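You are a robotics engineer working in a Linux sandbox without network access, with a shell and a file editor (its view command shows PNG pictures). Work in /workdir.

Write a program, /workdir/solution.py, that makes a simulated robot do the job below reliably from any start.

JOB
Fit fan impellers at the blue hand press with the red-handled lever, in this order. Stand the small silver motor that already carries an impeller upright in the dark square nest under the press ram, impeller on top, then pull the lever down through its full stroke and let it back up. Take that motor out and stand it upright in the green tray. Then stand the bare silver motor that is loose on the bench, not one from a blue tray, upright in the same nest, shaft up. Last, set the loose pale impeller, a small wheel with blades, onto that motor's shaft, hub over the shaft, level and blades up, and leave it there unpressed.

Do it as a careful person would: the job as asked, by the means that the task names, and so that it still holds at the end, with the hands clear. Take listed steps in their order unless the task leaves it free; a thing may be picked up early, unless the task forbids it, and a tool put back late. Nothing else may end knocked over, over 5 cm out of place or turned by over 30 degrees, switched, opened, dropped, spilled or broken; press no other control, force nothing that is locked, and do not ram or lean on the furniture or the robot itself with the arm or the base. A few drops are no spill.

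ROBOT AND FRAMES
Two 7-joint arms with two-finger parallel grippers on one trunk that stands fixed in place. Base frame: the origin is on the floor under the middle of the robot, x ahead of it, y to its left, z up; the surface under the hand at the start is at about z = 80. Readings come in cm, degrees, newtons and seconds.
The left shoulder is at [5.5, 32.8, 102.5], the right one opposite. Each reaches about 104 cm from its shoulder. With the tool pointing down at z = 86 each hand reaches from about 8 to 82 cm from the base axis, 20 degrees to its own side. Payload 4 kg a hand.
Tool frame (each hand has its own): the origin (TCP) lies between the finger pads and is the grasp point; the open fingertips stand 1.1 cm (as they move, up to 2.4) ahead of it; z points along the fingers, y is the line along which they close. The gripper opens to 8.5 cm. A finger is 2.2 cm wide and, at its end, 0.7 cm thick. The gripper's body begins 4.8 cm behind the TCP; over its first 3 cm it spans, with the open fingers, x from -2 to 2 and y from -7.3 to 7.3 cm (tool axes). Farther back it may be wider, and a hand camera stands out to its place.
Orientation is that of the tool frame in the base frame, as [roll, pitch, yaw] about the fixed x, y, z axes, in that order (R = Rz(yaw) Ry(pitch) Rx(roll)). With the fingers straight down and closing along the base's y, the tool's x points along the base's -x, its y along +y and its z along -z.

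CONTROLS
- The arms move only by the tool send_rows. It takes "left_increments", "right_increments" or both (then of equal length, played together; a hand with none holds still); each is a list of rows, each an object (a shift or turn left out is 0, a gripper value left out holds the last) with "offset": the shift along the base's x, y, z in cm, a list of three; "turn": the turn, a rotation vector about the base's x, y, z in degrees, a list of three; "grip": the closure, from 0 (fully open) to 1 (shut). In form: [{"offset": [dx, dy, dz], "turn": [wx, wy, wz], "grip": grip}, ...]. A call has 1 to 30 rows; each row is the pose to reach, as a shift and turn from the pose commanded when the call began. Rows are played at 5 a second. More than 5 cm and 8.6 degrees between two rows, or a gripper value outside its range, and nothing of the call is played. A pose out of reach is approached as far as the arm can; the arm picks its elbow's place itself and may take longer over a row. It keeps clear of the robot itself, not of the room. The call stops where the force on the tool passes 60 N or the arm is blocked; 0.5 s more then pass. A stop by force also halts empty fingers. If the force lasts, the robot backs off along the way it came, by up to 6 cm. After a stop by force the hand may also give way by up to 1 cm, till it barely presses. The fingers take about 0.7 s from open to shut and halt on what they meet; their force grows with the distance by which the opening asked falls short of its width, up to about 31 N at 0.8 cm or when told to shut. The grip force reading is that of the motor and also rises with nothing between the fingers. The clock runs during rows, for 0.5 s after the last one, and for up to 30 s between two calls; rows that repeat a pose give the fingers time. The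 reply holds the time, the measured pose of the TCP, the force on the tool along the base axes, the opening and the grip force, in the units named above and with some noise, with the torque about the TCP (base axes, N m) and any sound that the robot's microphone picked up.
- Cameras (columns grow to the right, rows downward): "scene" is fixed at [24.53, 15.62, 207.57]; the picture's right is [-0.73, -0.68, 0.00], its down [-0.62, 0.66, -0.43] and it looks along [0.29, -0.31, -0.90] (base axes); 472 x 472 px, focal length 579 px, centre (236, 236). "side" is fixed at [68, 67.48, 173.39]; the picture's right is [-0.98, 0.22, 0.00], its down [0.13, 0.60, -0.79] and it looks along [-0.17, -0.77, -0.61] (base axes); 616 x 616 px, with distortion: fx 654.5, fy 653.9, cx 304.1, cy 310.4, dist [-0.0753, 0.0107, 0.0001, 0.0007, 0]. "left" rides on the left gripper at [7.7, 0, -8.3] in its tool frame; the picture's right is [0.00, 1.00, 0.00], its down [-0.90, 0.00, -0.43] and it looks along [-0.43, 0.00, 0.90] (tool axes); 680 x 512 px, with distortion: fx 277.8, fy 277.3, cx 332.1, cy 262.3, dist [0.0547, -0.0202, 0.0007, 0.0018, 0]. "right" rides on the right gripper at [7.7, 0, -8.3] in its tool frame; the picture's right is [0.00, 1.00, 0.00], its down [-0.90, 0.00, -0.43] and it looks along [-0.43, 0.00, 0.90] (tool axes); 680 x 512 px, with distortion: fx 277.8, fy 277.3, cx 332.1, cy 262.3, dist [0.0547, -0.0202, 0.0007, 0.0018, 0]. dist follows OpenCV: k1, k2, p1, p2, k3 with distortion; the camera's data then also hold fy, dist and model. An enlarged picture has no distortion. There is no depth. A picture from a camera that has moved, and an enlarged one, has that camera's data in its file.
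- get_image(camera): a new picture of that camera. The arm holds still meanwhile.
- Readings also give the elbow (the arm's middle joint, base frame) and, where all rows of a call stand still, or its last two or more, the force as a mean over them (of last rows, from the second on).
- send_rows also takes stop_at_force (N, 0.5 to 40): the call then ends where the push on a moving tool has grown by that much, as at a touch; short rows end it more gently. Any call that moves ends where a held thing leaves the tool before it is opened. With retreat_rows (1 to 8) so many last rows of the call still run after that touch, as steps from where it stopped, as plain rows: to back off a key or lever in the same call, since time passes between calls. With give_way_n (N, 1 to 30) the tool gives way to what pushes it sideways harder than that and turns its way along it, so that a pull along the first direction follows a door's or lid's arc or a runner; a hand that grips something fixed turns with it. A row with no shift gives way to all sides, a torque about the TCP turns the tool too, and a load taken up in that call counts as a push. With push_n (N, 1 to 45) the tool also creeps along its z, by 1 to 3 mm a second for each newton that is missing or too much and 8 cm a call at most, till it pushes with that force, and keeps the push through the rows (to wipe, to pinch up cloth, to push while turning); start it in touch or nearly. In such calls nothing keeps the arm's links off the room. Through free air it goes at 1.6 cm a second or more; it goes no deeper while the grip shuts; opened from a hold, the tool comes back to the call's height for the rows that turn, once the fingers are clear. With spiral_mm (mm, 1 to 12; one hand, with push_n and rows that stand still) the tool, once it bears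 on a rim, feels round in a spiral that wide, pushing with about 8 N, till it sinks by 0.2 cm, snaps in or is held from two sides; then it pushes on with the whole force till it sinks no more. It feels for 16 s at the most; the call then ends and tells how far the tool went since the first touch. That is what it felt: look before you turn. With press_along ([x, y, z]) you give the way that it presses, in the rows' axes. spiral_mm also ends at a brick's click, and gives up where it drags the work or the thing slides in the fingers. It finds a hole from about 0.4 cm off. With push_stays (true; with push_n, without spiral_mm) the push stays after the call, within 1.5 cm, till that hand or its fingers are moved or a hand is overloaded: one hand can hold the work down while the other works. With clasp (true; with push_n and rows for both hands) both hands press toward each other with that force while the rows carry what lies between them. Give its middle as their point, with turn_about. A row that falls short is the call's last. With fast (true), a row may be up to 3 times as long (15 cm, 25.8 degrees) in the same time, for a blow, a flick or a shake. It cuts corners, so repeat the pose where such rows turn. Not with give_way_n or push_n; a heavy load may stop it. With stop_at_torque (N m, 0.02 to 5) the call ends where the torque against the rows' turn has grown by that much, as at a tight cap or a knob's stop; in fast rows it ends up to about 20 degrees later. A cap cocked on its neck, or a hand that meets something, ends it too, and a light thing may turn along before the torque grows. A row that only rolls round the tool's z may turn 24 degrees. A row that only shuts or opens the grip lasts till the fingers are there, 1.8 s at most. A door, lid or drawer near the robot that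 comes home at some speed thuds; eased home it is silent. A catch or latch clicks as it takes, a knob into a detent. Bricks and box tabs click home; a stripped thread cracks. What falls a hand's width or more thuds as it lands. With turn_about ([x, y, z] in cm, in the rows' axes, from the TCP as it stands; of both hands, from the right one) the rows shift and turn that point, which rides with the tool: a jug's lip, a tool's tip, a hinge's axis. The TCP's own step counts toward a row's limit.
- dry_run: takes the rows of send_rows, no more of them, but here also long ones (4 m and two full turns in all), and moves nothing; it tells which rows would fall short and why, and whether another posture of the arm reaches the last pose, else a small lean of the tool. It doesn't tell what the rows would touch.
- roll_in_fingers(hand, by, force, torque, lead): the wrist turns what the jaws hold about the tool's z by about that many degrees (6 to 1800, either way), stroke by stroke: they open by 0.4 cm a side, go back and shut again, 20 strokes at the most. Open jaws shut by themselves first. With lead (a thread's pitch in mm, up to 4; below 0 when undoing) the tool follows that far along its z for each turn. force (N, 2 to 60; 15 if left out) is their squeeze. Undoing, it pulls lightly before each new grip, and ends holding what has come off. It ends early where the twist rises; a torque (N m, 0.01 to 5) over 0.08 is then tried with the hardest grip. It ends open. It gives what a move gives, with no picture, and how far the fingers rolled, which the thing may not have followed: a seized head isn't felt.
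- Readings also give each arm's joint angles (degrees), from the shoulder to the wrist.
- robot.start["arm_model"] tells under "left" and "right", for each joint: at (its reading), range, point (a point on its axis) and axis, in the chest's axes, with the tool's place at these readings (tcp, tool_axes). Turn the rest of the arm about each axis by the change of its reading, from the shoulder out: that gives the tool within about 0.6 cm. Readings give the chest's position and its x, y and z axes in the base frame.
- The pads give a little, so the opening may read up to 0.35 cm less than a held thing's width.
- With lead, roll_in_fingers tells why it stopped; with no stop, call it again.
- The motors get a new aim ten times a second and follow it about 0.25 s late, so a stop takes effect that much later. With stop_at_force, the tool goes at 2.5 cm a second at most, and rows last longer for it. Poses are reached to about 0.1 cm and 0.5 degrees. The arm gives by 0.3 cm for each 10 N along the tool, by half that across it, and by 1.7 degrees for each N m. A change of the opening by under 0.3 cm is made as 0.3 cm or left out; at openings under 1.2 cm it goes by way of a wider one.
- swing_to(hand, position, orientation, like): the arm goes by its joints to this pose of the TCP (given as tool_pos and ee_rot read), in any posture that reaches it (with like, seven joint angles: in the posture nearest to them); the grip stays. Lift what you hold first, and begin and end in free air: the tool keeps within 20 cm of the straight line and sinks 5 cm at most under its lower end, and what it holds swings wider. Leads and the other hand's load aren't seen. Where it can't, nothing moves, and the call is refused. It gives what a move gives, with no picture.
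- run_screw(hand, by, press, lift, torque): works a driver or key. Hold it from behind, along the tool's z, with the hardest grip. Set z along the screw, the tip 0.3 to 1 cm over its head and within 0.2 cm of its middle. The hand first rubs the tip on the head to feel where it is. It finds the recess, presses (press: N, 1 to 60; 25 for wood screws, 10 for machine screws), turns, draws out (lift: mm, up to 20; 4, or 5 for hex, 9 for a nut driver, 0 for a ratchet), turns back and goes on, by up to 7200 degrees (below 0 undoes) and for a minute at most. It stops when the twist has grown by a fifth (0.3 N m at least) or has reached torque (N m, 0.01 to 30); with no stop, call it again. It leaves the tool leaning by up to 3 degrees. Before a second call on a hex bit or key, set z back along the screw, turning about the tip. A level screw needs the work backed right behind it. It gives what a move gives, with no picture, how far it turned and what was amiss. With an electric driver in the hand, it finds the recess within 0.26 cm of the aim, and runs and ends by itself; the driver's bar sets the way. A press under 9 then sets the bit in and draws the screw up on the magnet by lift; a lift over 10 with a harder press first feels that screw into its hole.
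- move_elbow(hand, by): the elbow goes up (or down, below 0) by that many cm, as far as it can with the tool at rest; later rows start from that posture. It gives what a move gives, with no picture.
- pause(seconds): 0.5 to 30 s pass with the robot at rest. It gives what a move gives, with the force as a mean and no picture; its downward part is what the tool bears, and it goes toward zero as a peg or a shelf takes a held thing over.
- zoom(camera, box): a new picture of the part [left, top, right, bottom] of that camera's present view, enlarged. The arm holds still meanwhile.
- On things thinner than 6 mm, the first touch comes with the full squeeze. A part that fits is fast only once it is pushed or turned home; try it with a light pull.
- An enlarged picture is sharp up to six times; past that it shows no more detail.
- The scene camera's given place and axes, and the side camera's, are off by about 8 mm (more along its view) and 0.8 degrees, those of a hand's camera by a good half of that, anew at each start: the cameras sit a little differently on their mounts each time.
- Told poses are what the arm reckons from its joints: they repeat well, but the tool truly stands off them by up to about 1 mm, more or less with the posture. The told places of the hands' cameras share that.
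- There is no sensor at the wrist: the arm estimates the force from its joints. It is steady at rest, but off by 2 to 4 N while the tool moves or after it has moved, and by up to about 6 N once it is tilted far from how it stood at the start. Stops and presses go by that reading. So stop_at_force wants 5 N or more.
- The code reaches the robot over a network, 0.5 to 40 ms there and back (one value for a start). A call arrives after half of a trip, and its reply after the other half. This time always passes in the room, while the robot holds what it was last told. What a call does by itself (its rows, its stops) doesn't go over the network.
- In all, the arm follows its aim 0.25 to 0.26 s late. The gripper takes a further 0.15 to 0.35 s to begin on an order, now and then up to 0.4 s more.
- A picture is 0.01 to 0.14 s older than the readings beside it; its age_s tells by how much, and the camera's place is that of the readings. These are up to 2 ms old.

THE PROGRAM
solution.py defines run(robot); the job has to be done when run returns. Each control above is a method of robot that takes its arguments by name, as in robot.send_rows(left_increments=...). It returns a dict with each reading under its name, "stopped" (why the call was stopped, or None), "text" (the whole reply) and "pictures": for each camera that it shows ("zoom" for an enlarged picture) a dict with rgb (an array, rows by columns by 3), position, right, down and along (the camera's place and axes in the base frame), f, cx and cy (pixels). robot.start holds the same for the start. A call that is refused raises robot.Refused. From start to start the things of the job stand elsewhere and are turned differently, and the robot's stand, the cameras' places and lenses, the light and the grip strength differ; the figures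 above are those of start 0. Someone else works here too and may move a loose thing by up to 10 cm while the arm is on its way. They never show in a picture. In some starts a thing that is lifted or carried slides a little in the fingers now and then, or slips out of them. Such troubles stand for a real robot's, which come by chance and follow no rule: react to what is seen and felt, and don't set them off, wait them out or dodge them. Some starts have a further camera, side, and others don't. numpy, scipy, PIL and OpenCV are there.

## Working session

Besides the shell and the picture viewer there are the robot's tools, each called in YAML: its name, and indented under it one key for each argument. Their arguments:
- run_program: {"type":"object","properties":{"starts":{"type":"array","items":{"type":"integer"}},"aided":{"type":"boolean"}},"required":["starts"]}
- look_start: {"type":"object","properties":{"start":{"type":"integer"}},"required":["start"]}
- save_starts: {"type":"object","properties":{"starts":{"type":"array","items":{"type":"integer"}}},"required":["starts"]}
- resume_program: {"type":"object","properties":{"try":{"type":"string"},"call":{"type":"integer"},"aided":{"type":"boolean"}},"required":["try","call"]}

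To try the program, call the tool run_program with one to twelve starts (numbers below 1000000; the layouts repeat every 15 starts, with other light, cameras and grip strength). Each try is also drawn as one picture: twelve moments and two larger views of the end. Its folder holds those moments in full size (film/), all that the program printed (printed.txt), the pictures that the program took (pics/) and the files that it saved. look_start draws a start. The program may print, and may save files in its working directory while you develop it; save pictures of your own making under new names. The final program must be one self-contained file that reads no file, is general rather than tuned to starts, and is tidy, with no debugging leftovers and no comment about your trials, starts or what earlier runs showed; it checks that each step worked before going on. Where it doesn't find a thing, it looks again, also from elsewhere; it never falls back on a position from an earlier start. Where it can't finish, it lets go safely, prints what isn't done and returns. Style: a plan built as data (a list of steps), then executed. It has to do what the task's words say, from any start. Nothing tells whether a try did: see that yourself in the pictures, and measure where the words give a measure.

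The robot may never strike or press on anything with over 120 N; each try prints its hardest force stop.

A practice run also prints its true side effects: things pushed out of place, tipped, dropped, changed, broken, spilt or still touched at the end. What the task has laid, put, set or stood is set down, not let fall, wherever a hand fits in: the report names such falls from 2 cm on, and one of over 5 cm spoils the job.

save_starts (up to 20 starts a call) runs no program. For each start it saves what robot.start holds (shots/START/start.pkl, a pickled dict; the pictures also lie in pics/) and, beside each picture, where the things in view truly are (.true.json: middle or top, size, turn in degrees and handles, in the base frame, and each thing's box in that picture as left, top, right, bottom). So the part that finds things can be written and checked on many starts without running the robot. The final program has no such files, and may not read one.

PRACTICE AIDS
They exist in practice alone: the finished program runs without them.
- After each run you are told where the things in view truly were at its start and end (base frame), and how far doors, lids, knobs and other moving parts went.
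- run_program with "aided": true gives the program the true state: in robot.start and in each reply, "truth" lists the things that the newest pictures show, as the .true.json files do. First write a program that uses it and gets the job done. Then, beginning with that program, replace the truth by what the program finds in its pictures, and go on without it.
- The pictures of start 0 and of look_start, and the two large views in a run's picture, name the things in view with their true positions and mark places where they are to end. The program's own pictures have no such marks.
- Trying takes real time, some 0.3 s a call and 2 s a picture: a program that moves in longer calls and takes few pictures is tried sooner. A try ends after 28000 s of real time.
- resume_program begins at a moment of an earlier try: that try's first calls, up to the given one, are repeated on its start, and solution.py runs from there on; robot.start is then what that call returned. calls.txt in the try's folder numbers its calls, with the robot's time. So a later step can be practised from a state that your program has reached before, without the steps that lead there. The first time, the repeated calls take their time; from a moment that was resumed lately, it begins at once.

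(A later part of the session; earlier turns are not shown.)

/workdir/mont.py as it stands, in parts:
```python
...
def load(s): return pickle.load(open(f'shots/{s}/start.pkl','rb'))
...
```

run_program:
  starts: [0]
  aided: true

```text
start 0: the program crashed; ended at 99 s after 94 calls; force stops 0; side effects: none; picture: runs/016_start0/film.png
truly, at the start (base frame, cm): motor with loose impeller middle [56.9, 0.5, 82.6], turned 3.0 degrees; arbor press nest top [68.0, 3.0, 83.8], turned -90.0 degrees; arbor press lever middle [74.5, -3.0, 116.3], turned to -0.0 degrees (shut 0.0, open 100.0); passed tray top [49.2, -45.5, 80.4], turned -92.0 degrees; untested small motor middle [47.2, -18.0, 82.6], turned 145.0 degrees; unchecked impeller middle [40.6, -13.8, 80.8], turned 82.0 degrees; motor tester ram middle [70.0, -30.0, 103.9], slid to 0.0 (shut 0.0, open 8.5); passed tray middle [49.2, -45.5, 81.5], turned -92.0 degrees; motor tester power switch middle [67.5, -42.7, 84.8], turned to 0.0 degrees (shut 0.0, open 70.0); arbor press ram middle [68.0, 3.0, 106.5], slid to -0.0 (shut 0.0, open 6.0); motor tester start button middle [68.1, -48.0, 84.5], slid to -0.0 (shut 0.0, open 0.4)
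truly, at the end (base frame, cm): motor with loose impeller middle [54.7, 0.4, 82.6], turned 42.0 degrees; arbor press nest top [68.0, 3.0, 83.8], turned -90.0 degrees; arbor press lever middle [74.5, -3.0, 116.3], turned to -0.0 degrees (shut 0.0, open 100.0); passed tray top [49.2, -45.5, 80.4], turned -92.0 degrees; untested small motor middle [47.2, -18.0, 82.6], turned 145.0 degrees; unchecked impeller middle [40.6, -13.8, 80.8], turned 82.0 degrees; impeller middle [54.7, 0.4, 85.5], slid to 0.0 (shut 0.0, open 0.5); arbor press ram middle [68.0, 3.0, 106.5], slid to -0.0 (shut 0.0, open 6.0); motor bench tools drawer middle [42.0, -23.0, 69.0], slid to 0.0 (shut 0.0, open 35.2); motor reject tray middle [40.0, -68.3, 82.5], turned 0.0 degrees; passed tray middle [49.2, -45.5, 81.5], turned -92.0 degrees; impeller balancer power switch middle [51.5, -76.0, 84.0], turned to 0.0 degrees (shut 0.0, open 70.0); motor tester ram middle [70.0, -30.0, 103.9], slid to 0.0 (shut 0.0, open 8.5)
truly, parts that move: arbor press lever turns from 0 (shut) to 100 (open) degrees: -0 at the start, -0 to -0 on the way, -0 at the end; motor tester ram slides from 0 (shut) to 85 (open) mm: 0 at the start, 0 to 0 on the way, 0 at the end; motor tester power switch turns from 0 (shut) to 70 (open) degrees: 0 at the start, 0 to 0 on the way, 0 at the end; arbor press ram slides from 0 (shut) to 60 (open) mm: -0 at the start, -0 to -0 on the way, -0 at the end; motor tester start button slides from 0 (shut) to 4 (open) mm: -0 at the start, -0 to -0 on the way, -0 at the end; impeller balancer power switch turns from 0 (shut) to 70 (open) degrees: 0 at the start, 0 to 0 on the way, 0 at the end; impeller slides from 0 (shut) to 5 (open) mm: 0 at the start, 0 to 0 on the way, 0 at the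 end; motor bench tools drawer slides from 0 (shut) to 352 (open) mm: 0 at the start, 0 to 0 on the way, 0 at the end
motor wi 25.1 2.65 [([56.9, 0.5, 82.7], 0), ([56.9, 0.6, 88.7], 0), ([55.5, -7.9, 87.1], 20), ([57.4, 0.0, 87.1], 20), ([57.6, 0.0, 82.9], 19)]
motor wi 41.3 2.72 [([56.4, -0.4, 82.7], 0), ([56.3, -0.5, 88.7], 0), ([54.4, -8.4, 88.7], 0), ([56.4, -0.4, 88.7], 0), ([56.3, -0.5, 83.7], 0)]
motor wi 56.7 2.72 [([56.4, -0.5, 82.7], 0), ([56.4, -0.4, 88.7], 0), ([54.4, -8.5, 88.7], 0), ([56.4, -0.4, 88.7], 0), ([56.4, -0.4, 83.6], 0)]
motor wi 74.0 2.72 [([56.4, -0.4, 82.7], 0), ([55.9, -0.1, 87.6], 20), ([54.0, -8.1, 87.6], 20), ([56.0, -0.3, 87.6], 20), ([56.1, -0.3, 83.0], 20)]
motor wi 93.0 2.67 [([54.8, 0.4, 82.7], 0), ([54.7, 0.4, 88.7], 0), ([52.8, -7.4, 88.7], 0), ([54.7, 0.5, 88.7], 0), ([54.7, 0.4, 83.7], 0)]
   >> left hand out of reach, approached as far as the arm can: row 1 (row 1
 l 99.4 [48.95, 4.47, 85.01] [179.4, -69.7, -34.4] F [0.0, -0.2, -0.3] w 5.56 0.1 q [-17, 114, -86, 145, -1, -97, 105] 
Traceback (most recent call last):
  File "solution.py", line 108, in run
    L.grip(.35); L.go(L.p-6*hd(yaw)+1*UP); L.go(L.p+8*UP); c,t=tr(name)
                                           ~~~~^^^^^^^^^^
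  File "solution.py", line 63, in go
    s.path([(p0+(p-p0)*k/n,rotv(w*k/n)@R0) for k in range(1,min(n,30)+1)],grip,**kw)
    ~~~~~~^^^^^^^^^^^^^^^^^^^^^^^^^^^^^^^^^^^^^^^^^^^^^^^^^^^^^^^^^^^^^^^^^^^^^^^^^^
  File "solution.py", line 55, in path
    if 'out of reach' in s.o['text']: s.show(); raise RuntimeError('short')
                                                ^^^^^^^^^^^^^^^^^^^^^^^^^^^
RuntimeError: short
```

```bash
cd /workdir; ls; ls dev; cat dev/base.py; cat dev/u.py; cat tile.py
```

```text
dev
mont.py
pics
runs
shots
solution.py
start0
summ.py
tile.py
v
base.py
e1.py
e2.py
e3.py
e4.py
e5.py
e6.py
e7.py
e8.py
k1.py
k2.py
u.py
import numpy as np, cv2
from scipy.spatial.transform import Rotation as Rot
def rotv(v): return Rot.from_rotvec(np.asarray(v,float),degrees=True).as_matrix()
def tool_R(yaw,tilt):
    """tilt from straight down; camera ahead/on top"""
    y,t=np.radians([yaw,tilt]); h=np.array([np.cos(y),np.sin(y),0]); up=np.array([0,0,1.])
    z=np.sin(t)*h-np.cos(t)*up; x=np.cos(t)*h+np.sin(t)*up
    return np.column_stack([x,np.cross(z,x),z])
class Kin:
    def __init__(s,start,hand):
        m=start['arm_model'][hand]; C=np.array(start['chest axes']).T; c=np.array(start['chest position'])
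        s.at=np.array(m['at']); s.rng=np.array(m['range']); s.pt=np.array(m['point'])@C.T+c
        s.ax=np.array(m['axis'])@C.T; s.ax/=np.linalg.norm(s.ax,axis=1)[:,None]
        s.tcp=C@np.array(m['tcp'])+c; s.R0=C@np.array(m['tool_axes']).T
    def fk(s,q):
        R=np.eye(3); t=np.zeros(3); P=[];A=[]
        for p,a,d in zip(s.pt,s.ax,np.radians(np.asarray(q)-s.at)):
            P.append(R@p+t);A.append(R@a)
            r=cv2.Rodrigues(a*d)[0]; t=t+R@(p-r@p); R=R@r
        return R@s.tcp+t,R@s.R0,np.array(P),np.array(A)
    def ik(s,p,R,q,it=80):
        q=np.array(q,float)
        for _ in range(it):
            p0,R0,P,A=s.fk(q)
            e=np.r_[p-p0,30*cv2.Rodrigues(R@R0.T)[0].ravel()]
            if np.linalg.norm(e)<.02: return q
            J=np.vstack([np.cross(A,p0-P).T,30*A.T])
            d=np.degrees(J.T@np.linalg.solve(J@J.T+4*np.eye(6),e))
            q=np.clip(q+d*min(1,20/np.abs(d).max()),s.rng[:,0]+3,s.rng[:,1]-3)
        return None
class Arm:
    def __init__(s,robot,hand,st):
        s.r=robot;s.h=hand;s.st=st;s.cmd=(s.p,s.R)
    @property
    def o(s): return s.st['o']
    @property
    def p(s): return np.array(s.o[s.h+'_tool_pos'])
    @property
    def R(s): return Rot.from_euler('xyz',s.o[s.h+'_ee_rot'],degrees=True).as_matrix()
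    @property
    def q(s): return np.array(s.o[s.h+'_joint angles'])
    def show(s,tag=''):
        o=s.o;h=s.h
        print(tag,h[0],o.get('time'),o[h+'_tool_pos'],o[h+'_ee_rot'],'F',o[h+'_force'],'w',o[h+'_grip_width'],o[h+'_gripper_force'],'q',np.round(s.q).astype(int).tolist(),'')
    def extra(s):
        for l in s.o['text'].split('\n'):
            if not l.startswith(('left_','right_','time','chest','left joints allow','right joints allow','stops so far')): (print('   >>',l[:70]) if 'as much as' not in l else 0)
    def path(s,poses,grip=None,**kw):
        p0,R0=s.cmd
        rows=[{'offset':(np.array(p)-p0).tolist(),'turn':Rot.from_matrix(R@R0.T).as_rotvec(degrees=True).tolist()} for p,R in poses]
        if grip is not None:
            for r in rows: r['grip']=grip
        s.st['o']=s.r.send_rows(**{s.h+'_increments':rows},**kw)
        s.extra()
        if 'out of reach' in s.o['text']: s.show(); raise RuntimeError('short')
        s.cmd=(s.p,s.R) if s.o['stopped'] else (np.array(poses[-1][0],float),poses[-1][1]); return s.o
    def go(s,p,R=None,step=3.,grip=None,**kw):
        p=np.array(p,float)
        R=s.cmd[1] if R is None else R
        while True:
            p0,R0=s.cmd; w=Rot.from_matrix(R@R0.T).as_rotvec(degrees=True)
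            n=int(max(1,np.ceil(np.linalg.norm(p-p0)/step),np.ceil(np.linalg.norm(w)/7)))
            s.path([(p0+(p-p0)*k/n,rotv(w*k/n)@R0) for k in range(1,min(n,30)+1)],grip,**kw)
            if n<=30 or s.o['stopped']: return s.o
    def grip(s,g):
        s.st['o']=s.r.send_rows(**{s.h+'_increments':[{'grip':g}]}); return s.o
    def swing(s,p,R,like=None):
        kw={} if like is None else {'like':[float(a) for a in like]}
        s.st['o']=s.r.swing_to(hand=s.h,position=[float(a) for a in p],orientation=Rot.from_matrix(R).as_euler('xyz',degrees=True).tolist(),**kw); s.cmd=(np.array(p,float),R); return s.o
def proj(p,X):
    d=np.array(X,float)-p['position']; z=d@p['along']
    x,y=(d@p['right'])/z,(d@p['down'])/z
    if 'dist' in p:
        k1,k2,p1,p2,k3=p['dist']; r2=x*x+y*y; g=1+k1*r2+k2*r2*r2+k3*r2**3
        x,y=x*g+2*p1*x*y+p2*(r2+2*x*x),y*g+p1*(r2+2*y*y)+2*p2*x*y
    return p['cx']+p['f']*x,p['cy']+p.get('fy',p['f'])*y,z
def zoom_at(robot,cam,X,r,pic=None):
    pic=pic or robot.get_image(camera=cam)['pictures'][cam]
    u,v,z=proj(pic,X); H,W=pic['rgb'].shape[:2]; h=r*pic['f']/z; w=h*W/H
    return robot.zoom(camera=cam,box=[float(np.clip(u-w,0,W)),float(np.clip(v-h,0,H)),float(np.clip(u+w,0,W)),float(np.clip(v+h,0,H))])
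def truth(o): return {t['name']+('_top' if 'top' in t else ''):t for t in o['truth']}

def hd(yaw): return np.array([np.cos(np.radians(yaw)),np.sin(np.radians(yaw)),0])
UP=np.array([0,0,1.])
import json,numpy as np,cv2,sys
def pic(f):
    p=json.load(open(f.replace('.png','.json')))
    p={k:(np.array(v,float) if isinstance(v,list) else v) for k,v in p.items()}
    p['rgb']=cv2.cvtColor(cv2.imread(f),cv2.COLOR_BGR2RGB); return p
def ray(p,u,v):
    K=np.array([[p['f'],0,p['cx']],[0,p.get('fy',p['f']),p['cy']],[0,0,1]])
    x,y=cv2.undistortPoints(np.array([[[u,v]]],float),K,np.array(p.get('dist',[0]*5),float)).ravel()
    return p['along']+x*p['right']+y*p['down']
def onp(p,u,v,ax,val):
    d=ray(p,u,v); return p['position']+d*(val-p['position'][ax])/d[ax]
def tri(obs):
    A=np.zeros((3,3));b=np.zeros(3)
    for p,u,v in obs:
        d=ray(p,u,v); d/=np.linalg.norm(d); M=np.eye(3)-np.outer(d,d); A+=M; b+=M@p['position']
    return np.linalg.solve(A,b)
import sys,cv2,numpy as np
out=sys.argv[1]; n=int(sys.argv[2]); H=int(sys.argv[3]); fs=sys.argv[4:]
ims=[]
for f in fs:
    im=cv2.imread(f); s=H/im.shape[0]
    im=cv2.resize(im,None,fx=s,fy=s,interpolation=cv2.INTER_AREA if s<1 else cv2.INTER_CUBIC)
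    cv2.putText(im,'/'.join(f.split('/')[-3:]).replace('/pics','')[-32:],(4,16),0,.5,(0,255,255),1)
    ims.append(im)
w=max(i.shape[1] for i in ims); h=max(i.shape[0] for i in ims)
ims=[np.pad(i,((0,h-i.shape[0]),(0,w-i.shape[1]),(0,0))) for i in ims]
while len(ims)%n: ims.append(ims[0]*0)
cv2.imwrite(out,np.vstack([np.hstack(ims[i:i+n]) for i in range(0,len(ims),n)]))
```

```bash
cd /workdir; cat dev/e8.py; ls runs; ls shots/0 shots/0/pics; cat shots/0/pics/*scene.true.json | head -150
```

```text
def run(robot):
    st={'o':robot.start}; T=truth(robot.start)
    L,Rr=Arm(robot,'left',st),Arm(robot,'right',st)
    KL,KR=Kin(robot.start,'left'),Kin(robot.start,'right')
    def tr(n):
        t=truth(robot.get_image(camera='left')).get(n,{}); return t.get('centre'),t.get('tilt')
    Rr.go([30,-58,118],tool_R(135,0))
    p,R=np.array([48,0,105.]),tool_R(-35,65)
    q=KL.ik(p,R,[44,30,2,106,-47,-56,13]); q0=L.q
    for k in range(1,5):
        qq=q0+(q-q0)*k/4; a,b,_,_=KL.fk(qq); L.swing(a,b,qq)
    for name,yaw in [('motor with loose impeller',-35),('untested small motor',-65)]:
      c=T[name]['centre']
      for k in range(8):
        B=np.array(c); B[2]=80
        R=tool_R(yaw,70); g=-1.1*hd(yaw)+2.75*UP
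        L.go(B+g+10*UP-5*hd(yaw),R,grip=.35); L.go(B+g-5*hd(yaw)+.3*UP); L.go(B+g,step=1.5); L.grip(1); a=tr(name)
        log=[a]
        for d in ([0,0,6],[-2,-8,6],[0,0,6],[0,0,1]):
            L.go(B+g+d); log.append(tr(name))
            if L.o['left_grip_width']<1: break
        print(name[:8],L.o['time'],L.o['left_grip_width'],log)
        if L.o['left_grip_width']>1: L.go(B+g-.5*UP,step=.15,stop_at_force=5)
        L.grip(.35); L.go(L.p-6*hd(yaw)+1*UP); L.go(L.p+8*UP); c,t=tr(name)
        if c is None or t>3: print('down',c,t); zoom_at(robot,'left',c,6); break
002_start0
003_start0
004_start0
005_start0
006_start0
007_start0
008_start0
009_start0
010_start0
011_start0
012_start0
013_start1
014_start1
015_start1
016_start0
shots/0:
pics
start.pkl

shots/0/pics:
000_left.json
000_left.png
000_left.true.json
000_right.json
000_right.png
000_right.true.json
000_scene.json
000_scene.png
000_scene.true.json
000_side.json
000_side.png
000_side.true.json
{"time_s": 0.0, "things": [{"name": "motor with loose impeller", "centre": [56.9, 0.5, 82.6], "size": [2.8, 2.8, 5.3], "yaw": 3.0, "tilt": 0, "foot_top_z": [80.0, 85.3]}, {"name": "arbor press nest", "top": [68.0, 3.0, 83.8], "size": [4.2, 4.2], "yaw": -90.0}, {"name": "arbor press lever", "centre": [74.5, -3.0, 116.3], "handles": [[76.3, -3.0, 122.1]], "moves": "turns", "axis": [0.0, -1.0, 0.0], "pivot": [71.0, -3.0, 104.9], "now": -0.0, "shut_open": [0.0, 100.0], "box": [69, 165, 134, 257]}, {"name": "passed tray", "top": [49.2, -45.5, 80.4], "size": [22.8, 15.8], "yaw": -92.0}, {"name": "untested small motor", "centre": [47.2, -18.0, 82.6], "size": [2.8, 2.8, 5.3], "yaw": 145.0, "tilt": 0, "foot_top_z": [80.0, 85.3], "box": [255, 303, 268, 320]}, {"name": "unchecked impeller", "centre": [40.6, -13.8, 80.8], "size": [5.2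, 5.2, 1.6], "yaw": 82.0, "tilt": 0, "foot_top_z": [80.0, 81.5], "box": [258, 334, 282, 358]}, {"name": "motor tester ram", "centre": [70.0, -30.0, 103.9], "moves": "slides", "axis": [0.0, 0.0, -1.0], "now": 0.0, "shut_open": [0.0, 8.5], "box": [213, 166, 238, 191]}, {"name": "passed tray", "centre": [49.2, -45.5, 81.5], "size": [24.0, 17.0, 3.0], "yaw": -92.0, "tilt": 0, "foot_top_z": [80.0, 83.0], "box": [270, 172, 382, 286]}, {"name": "motor tester power switch", "centre": [67.5, -42.7, 84.8], "handles": [[67.1, -42.7, 84.8]], "moves": "turns", "axis": [1.0, 0.0, 0.0], "pivot": [69.0, -42.7, 84.8], "now": 0.0, "shut_open": [0.0, 70.0], "box": [263, 178, 274, 189]}, {"name": "arbor press ram", "centre": [68.0, 3.0, 106.5], "moves": "slides", "axis": [0.0, 0.0, -1.0], "now": -0.0, "shut_open": [0.0, 6.0], "box": [89, 245, 116, 278]}, {"name": "motor tester start button", "centre": [68.1, -48.0, 84.5], "handles": [[67.7, -48.0, 84.5]], "moves": "slides", "axis": [1.0, 0.0, 0.0], "now": -0.0, "shut_open": [0.0, 0.4], "box": [277, 164, 286, 173]}]}
```

```bash
cd /workdir; cat summ.py; python3 - <<'E'
import json,glob
for s in range(15):
    T={}
    for f in glob.glob(f'shots/{s}/pics/*.true.json'):
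        for t in json.load(open(f))['things']:
            T[t['name']+('_top' if 'top' in t else '')]=t
    def g(n,k='centre'): 
        t=T.get(n); return None if t is None else t[k][:2]
    print(s,'N',g('arbor press nest_top','top'),'A',g('motor with loose impeller'),'B',g('untested small motor'),'I',g('unchecked impeller'),'T',g('passed tray'),T.get('passed tray',{}).get('yaw'), 'tester',g('motor tester ram'), len(glob.glob(f'shots/{s}/pics/*side.png')))
    print('    ',sorted(T))  if s in(0,5) else 0
E
python3 tile.py v/t.png 5 400 shots/{0..14}/pics/000_scene.png
```

```text
import json,glob,pickle,sys
import numpy as np
def truth(s):
    T={}
    for f in glob.glob(f'shots/{s}/pics/*.true.json'):
        for t in json.load(open(f))['things']:
            k=t['name']+('_top' if 'top' in t else '')
            T[k]=t
    return T
if __name__=='__main__':
  for s in range(15):
    T=truth(s); d=pickle.load(open(f'shots/{s}/start.pkl','rb'))
    print('---',s,list(d['pictures']),d['left_tool_pos'],d['right_tool_pos'],d['chest position'])
    for k in sorted(T):
        t=T[k]
        if 'tester' in k and 'ram' not in k: continue
        print('  ',k,{a:b for a,b in t.items() if a not in('name','box','moves')})
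0 N [68.0, 3.0] A [56.9, 0.5] B [47.2, -18.0] I [40.6, -13.8] T [49.2, -45.5] -92.0 tester [70.0, -30.0] 1
     ['arbor press lever', 'arbor press nest_top', 'arbor press ram', 'motor tester power switch', 'motor tester ram', 'motor tester start button', 'motor with loose impeller', 'passed tray', 'passed tray_top', 'unchecked impeller', 'untested small motor']
1 N [68.0, 8.0] A [65.6, 19.3] B [51.5, 6.1] I [39.9, -3.9] T [37.9, -22.1] 90.0 tester [70.0, -25.0] 1
2 N [68.0, 3.0] A [56.8, 9.9] B [64.5, -7.0] I [50.0, -22.0] T [50.0, -42.3] -102.0 tester [70.0, -30.0] 1
3 N [68.0, 8.0] A [51.6, 8.8] B [44.6, 20.5] I [45.3, -3.3] T [39.9, -24.6] -136.0 tester [70.0, -25.0] 1
4 N [68.0, 8.0] A [59.3, 27.4] B [43.4, -8.0] I [50.0, -0.7] T [35.1, -25.1] 153.0 tester [70.0, -25.0] 1
5 N [73.0, 13.0] A [60.0, 19.8] B [40.8, 12.5] I [54.9, -0.2] T [36.9, -6.4] 83.0 tester [75.0, -20.0] 1
     ['arbor press lever', 'arbor press nest_top', 'arbor press ram', 'impeller', 'motor reject tray', 'motor tester power switch', 'motor tester ram', 'motor with loose impeller', 'passed tray', 'passed tray_top', 'unchecked impeller', 'untested small motor']
6 N [68.0, 8.0] A [55.2, 13.2] B [45.5, -2.4] I [44.8, -15.0] T [43.4, -40.5] -118.0 tester [70.0, -25.0] 1
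7 N [73.0, 13.0] A [59.3, 14.0] B [66.4, -2.2] I [46.5, 4.6] T [43.7, -15.3] 135.0 tester [75.0, -20.0] 1
8 N [78.0, 8.0] A [56.9, 25.3] B [66.0, -7.3] I [49.9, -2.2] T [45.7, -22.9] 111.0 tester [80.0, -25.0] 1
9 N [73.0, 23.0] A [65.9, 39.8] B [58.6, 11.6] I [48.7, 13.7] T [58.1, -25.7] -22.0 tester None 1
10 N [68.0, 8.0] A [53.3, 8.0] B [34.4, -13.2] I [51.3, -14.2] T [49.6, -43.7] -164.0 tester [70.0, -25.0] 1
11 N [68.0, 8.0] A [54.9, 22.8] B [54.5, 16.0] I [40.7, -1.4] T [39.5, -21.6] 87.0 tester [70.0, -25.0] 1
12 N [68.0, 13.0] A [48.7, 25.9] B [51.1, 32.9] I [41.4, -5.9] T [41.3, -24.1] -95.0 tester [70.0, -20.0] 1
13 N [78.0, 18.0] A [69.9, 17.5] B [63.2, 6.7] I [54.9, 1.1] T [46.5, -20.0] -168.0 tester None 1
14 N [83.0, 13.0] A [66.6, 20.7] B [54.6, 21.7] I [54.6, -9.0] T [57.6, -26.4] 14.0 tester None 1
```

View /workdir/v/t.png

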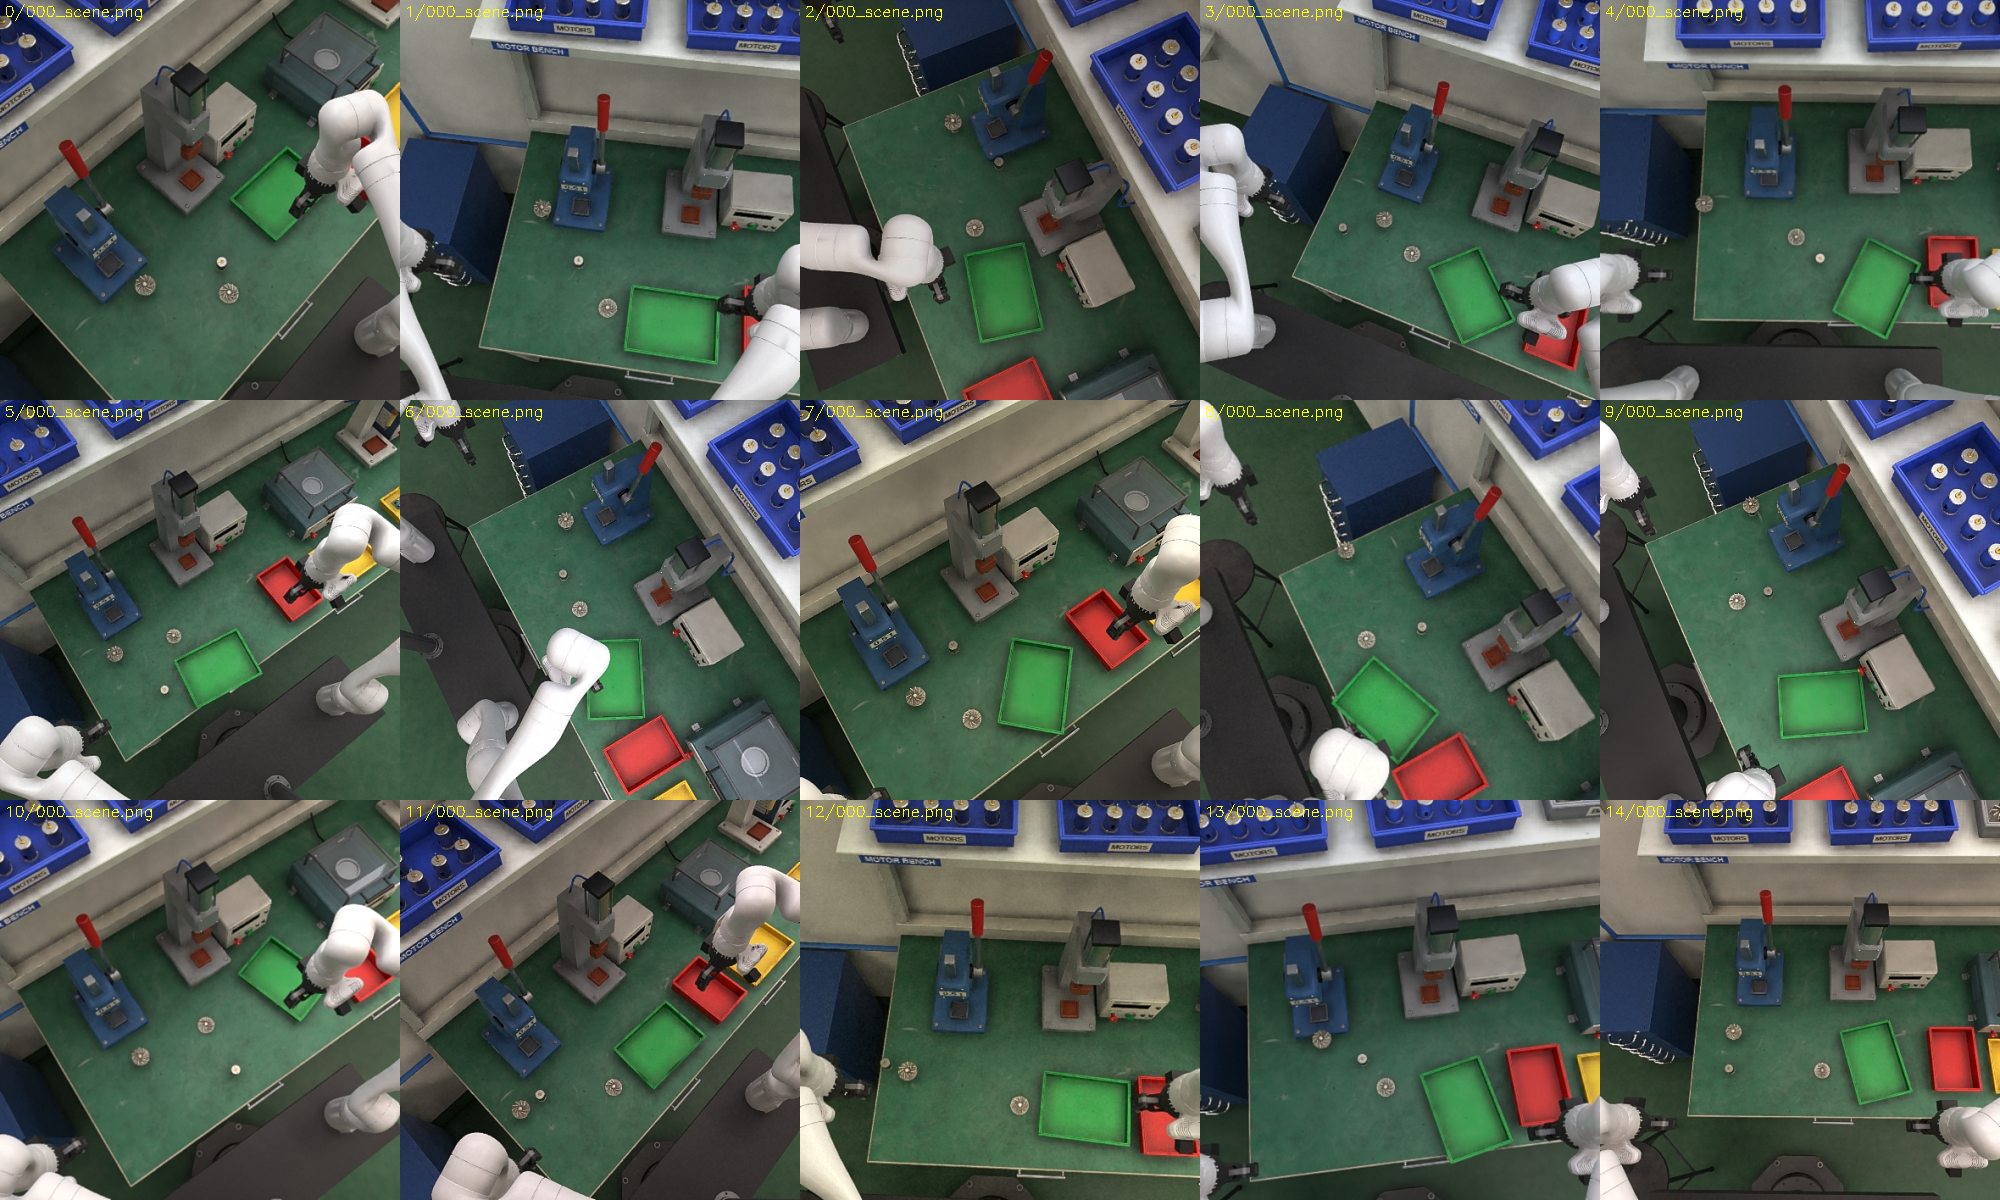

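```bash
cd /workdir; ls runs/*/pics | head -150; python3 tile.py v/t.png 3 512 shots/{0,1,5,9,12,14}/pics/000_left.png
```

```text
runs/002_start0/pics:
000_left.json
000_left.png
000_right.json
000_right.png
000_scene.json
000_scene.png
000_side.json
000_side.png

runs/003_start0/pics:
000_left.json
000_left.png
000_right.json
000_right.png
000_scene.json
000_scene.png
000_side.json
000_side.png
001_zoom.json
001_zoom.png
002_zoom.json
002_zoom.png
003_zoom.json
003_zoom.png
004_zoom.json
004_zoom.png
005_zoom.json
005_zoom.png
006_zoom.json
006_zoom.png
007_zoom.json
007_zoom.png
008_zoom.json
008_zoom.png
009_zoom.json
009_zoom.png
010_zoom.json
010_zoom.png
011_right.json
011_right.png

runs/004_start0/pics:
000_left.json
000_left.png
000_right.json
000_right.png
000_scene.json
000_scene.png
000_side.json
000_side.png
004_left.json
004_left.png
005_left.json
005_left.png
006_zoom.json
006_zoom.png
007_side.json
007_side.png
008_zoom.json
008_zoom.png
011_right.json
011_right.png
012_right.json
012_right.png
013_zoom.json
013_zoom.png
014_right.json
014_right.png
015_zoom.json
015_zoom.png
017_right.json
017_right.png
018_zoom.json
018_zoom.png
019_scene.json
019_scene.png
020_zoom.json
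020_zoom.png
021_left.json
021_left.png
022_side.json
022_side.png

runs/005_start0/pics:
000_left.json
000_left.png
000_right.json
000_right.png
000_scene.json
000_scene.png
000_side.json
000_side.png
010_right.json
010_right.png
011_right.json
011_right.png
012_zoom.json
012_zoom.png
015_right.json
015_right.png
016_zoom.json
016_zoom.png
017_scene.json
017_scene.png
018_zoom.json
018_zoom.png
020_scene.json
020_scene.png
021_zoom.json
021_zoom.png
022_side.json
022_side.png
023_zoom.json
023_zoom.png
025_right.json
025_right.png
028_right.json
028_right.png
030_left.json
030_left.png

runs/006_start0/pics:
000_left.json
000_left.png
000_right.json
000_right.png
000_scene.json
000_scene.png
000_side.json
000_side.png
039_left.json
039_left.png
042_left.json
042_left.png
046_left.json
046_left.png
047_side.json
047_side.png
048_zoom.json
048_zoom.png
052_side.json
052_side.png
053_zoom.json
053_zoom.png
055_left.json
055_left.png
056_left.json
056_left.png
057_zoom.json
```

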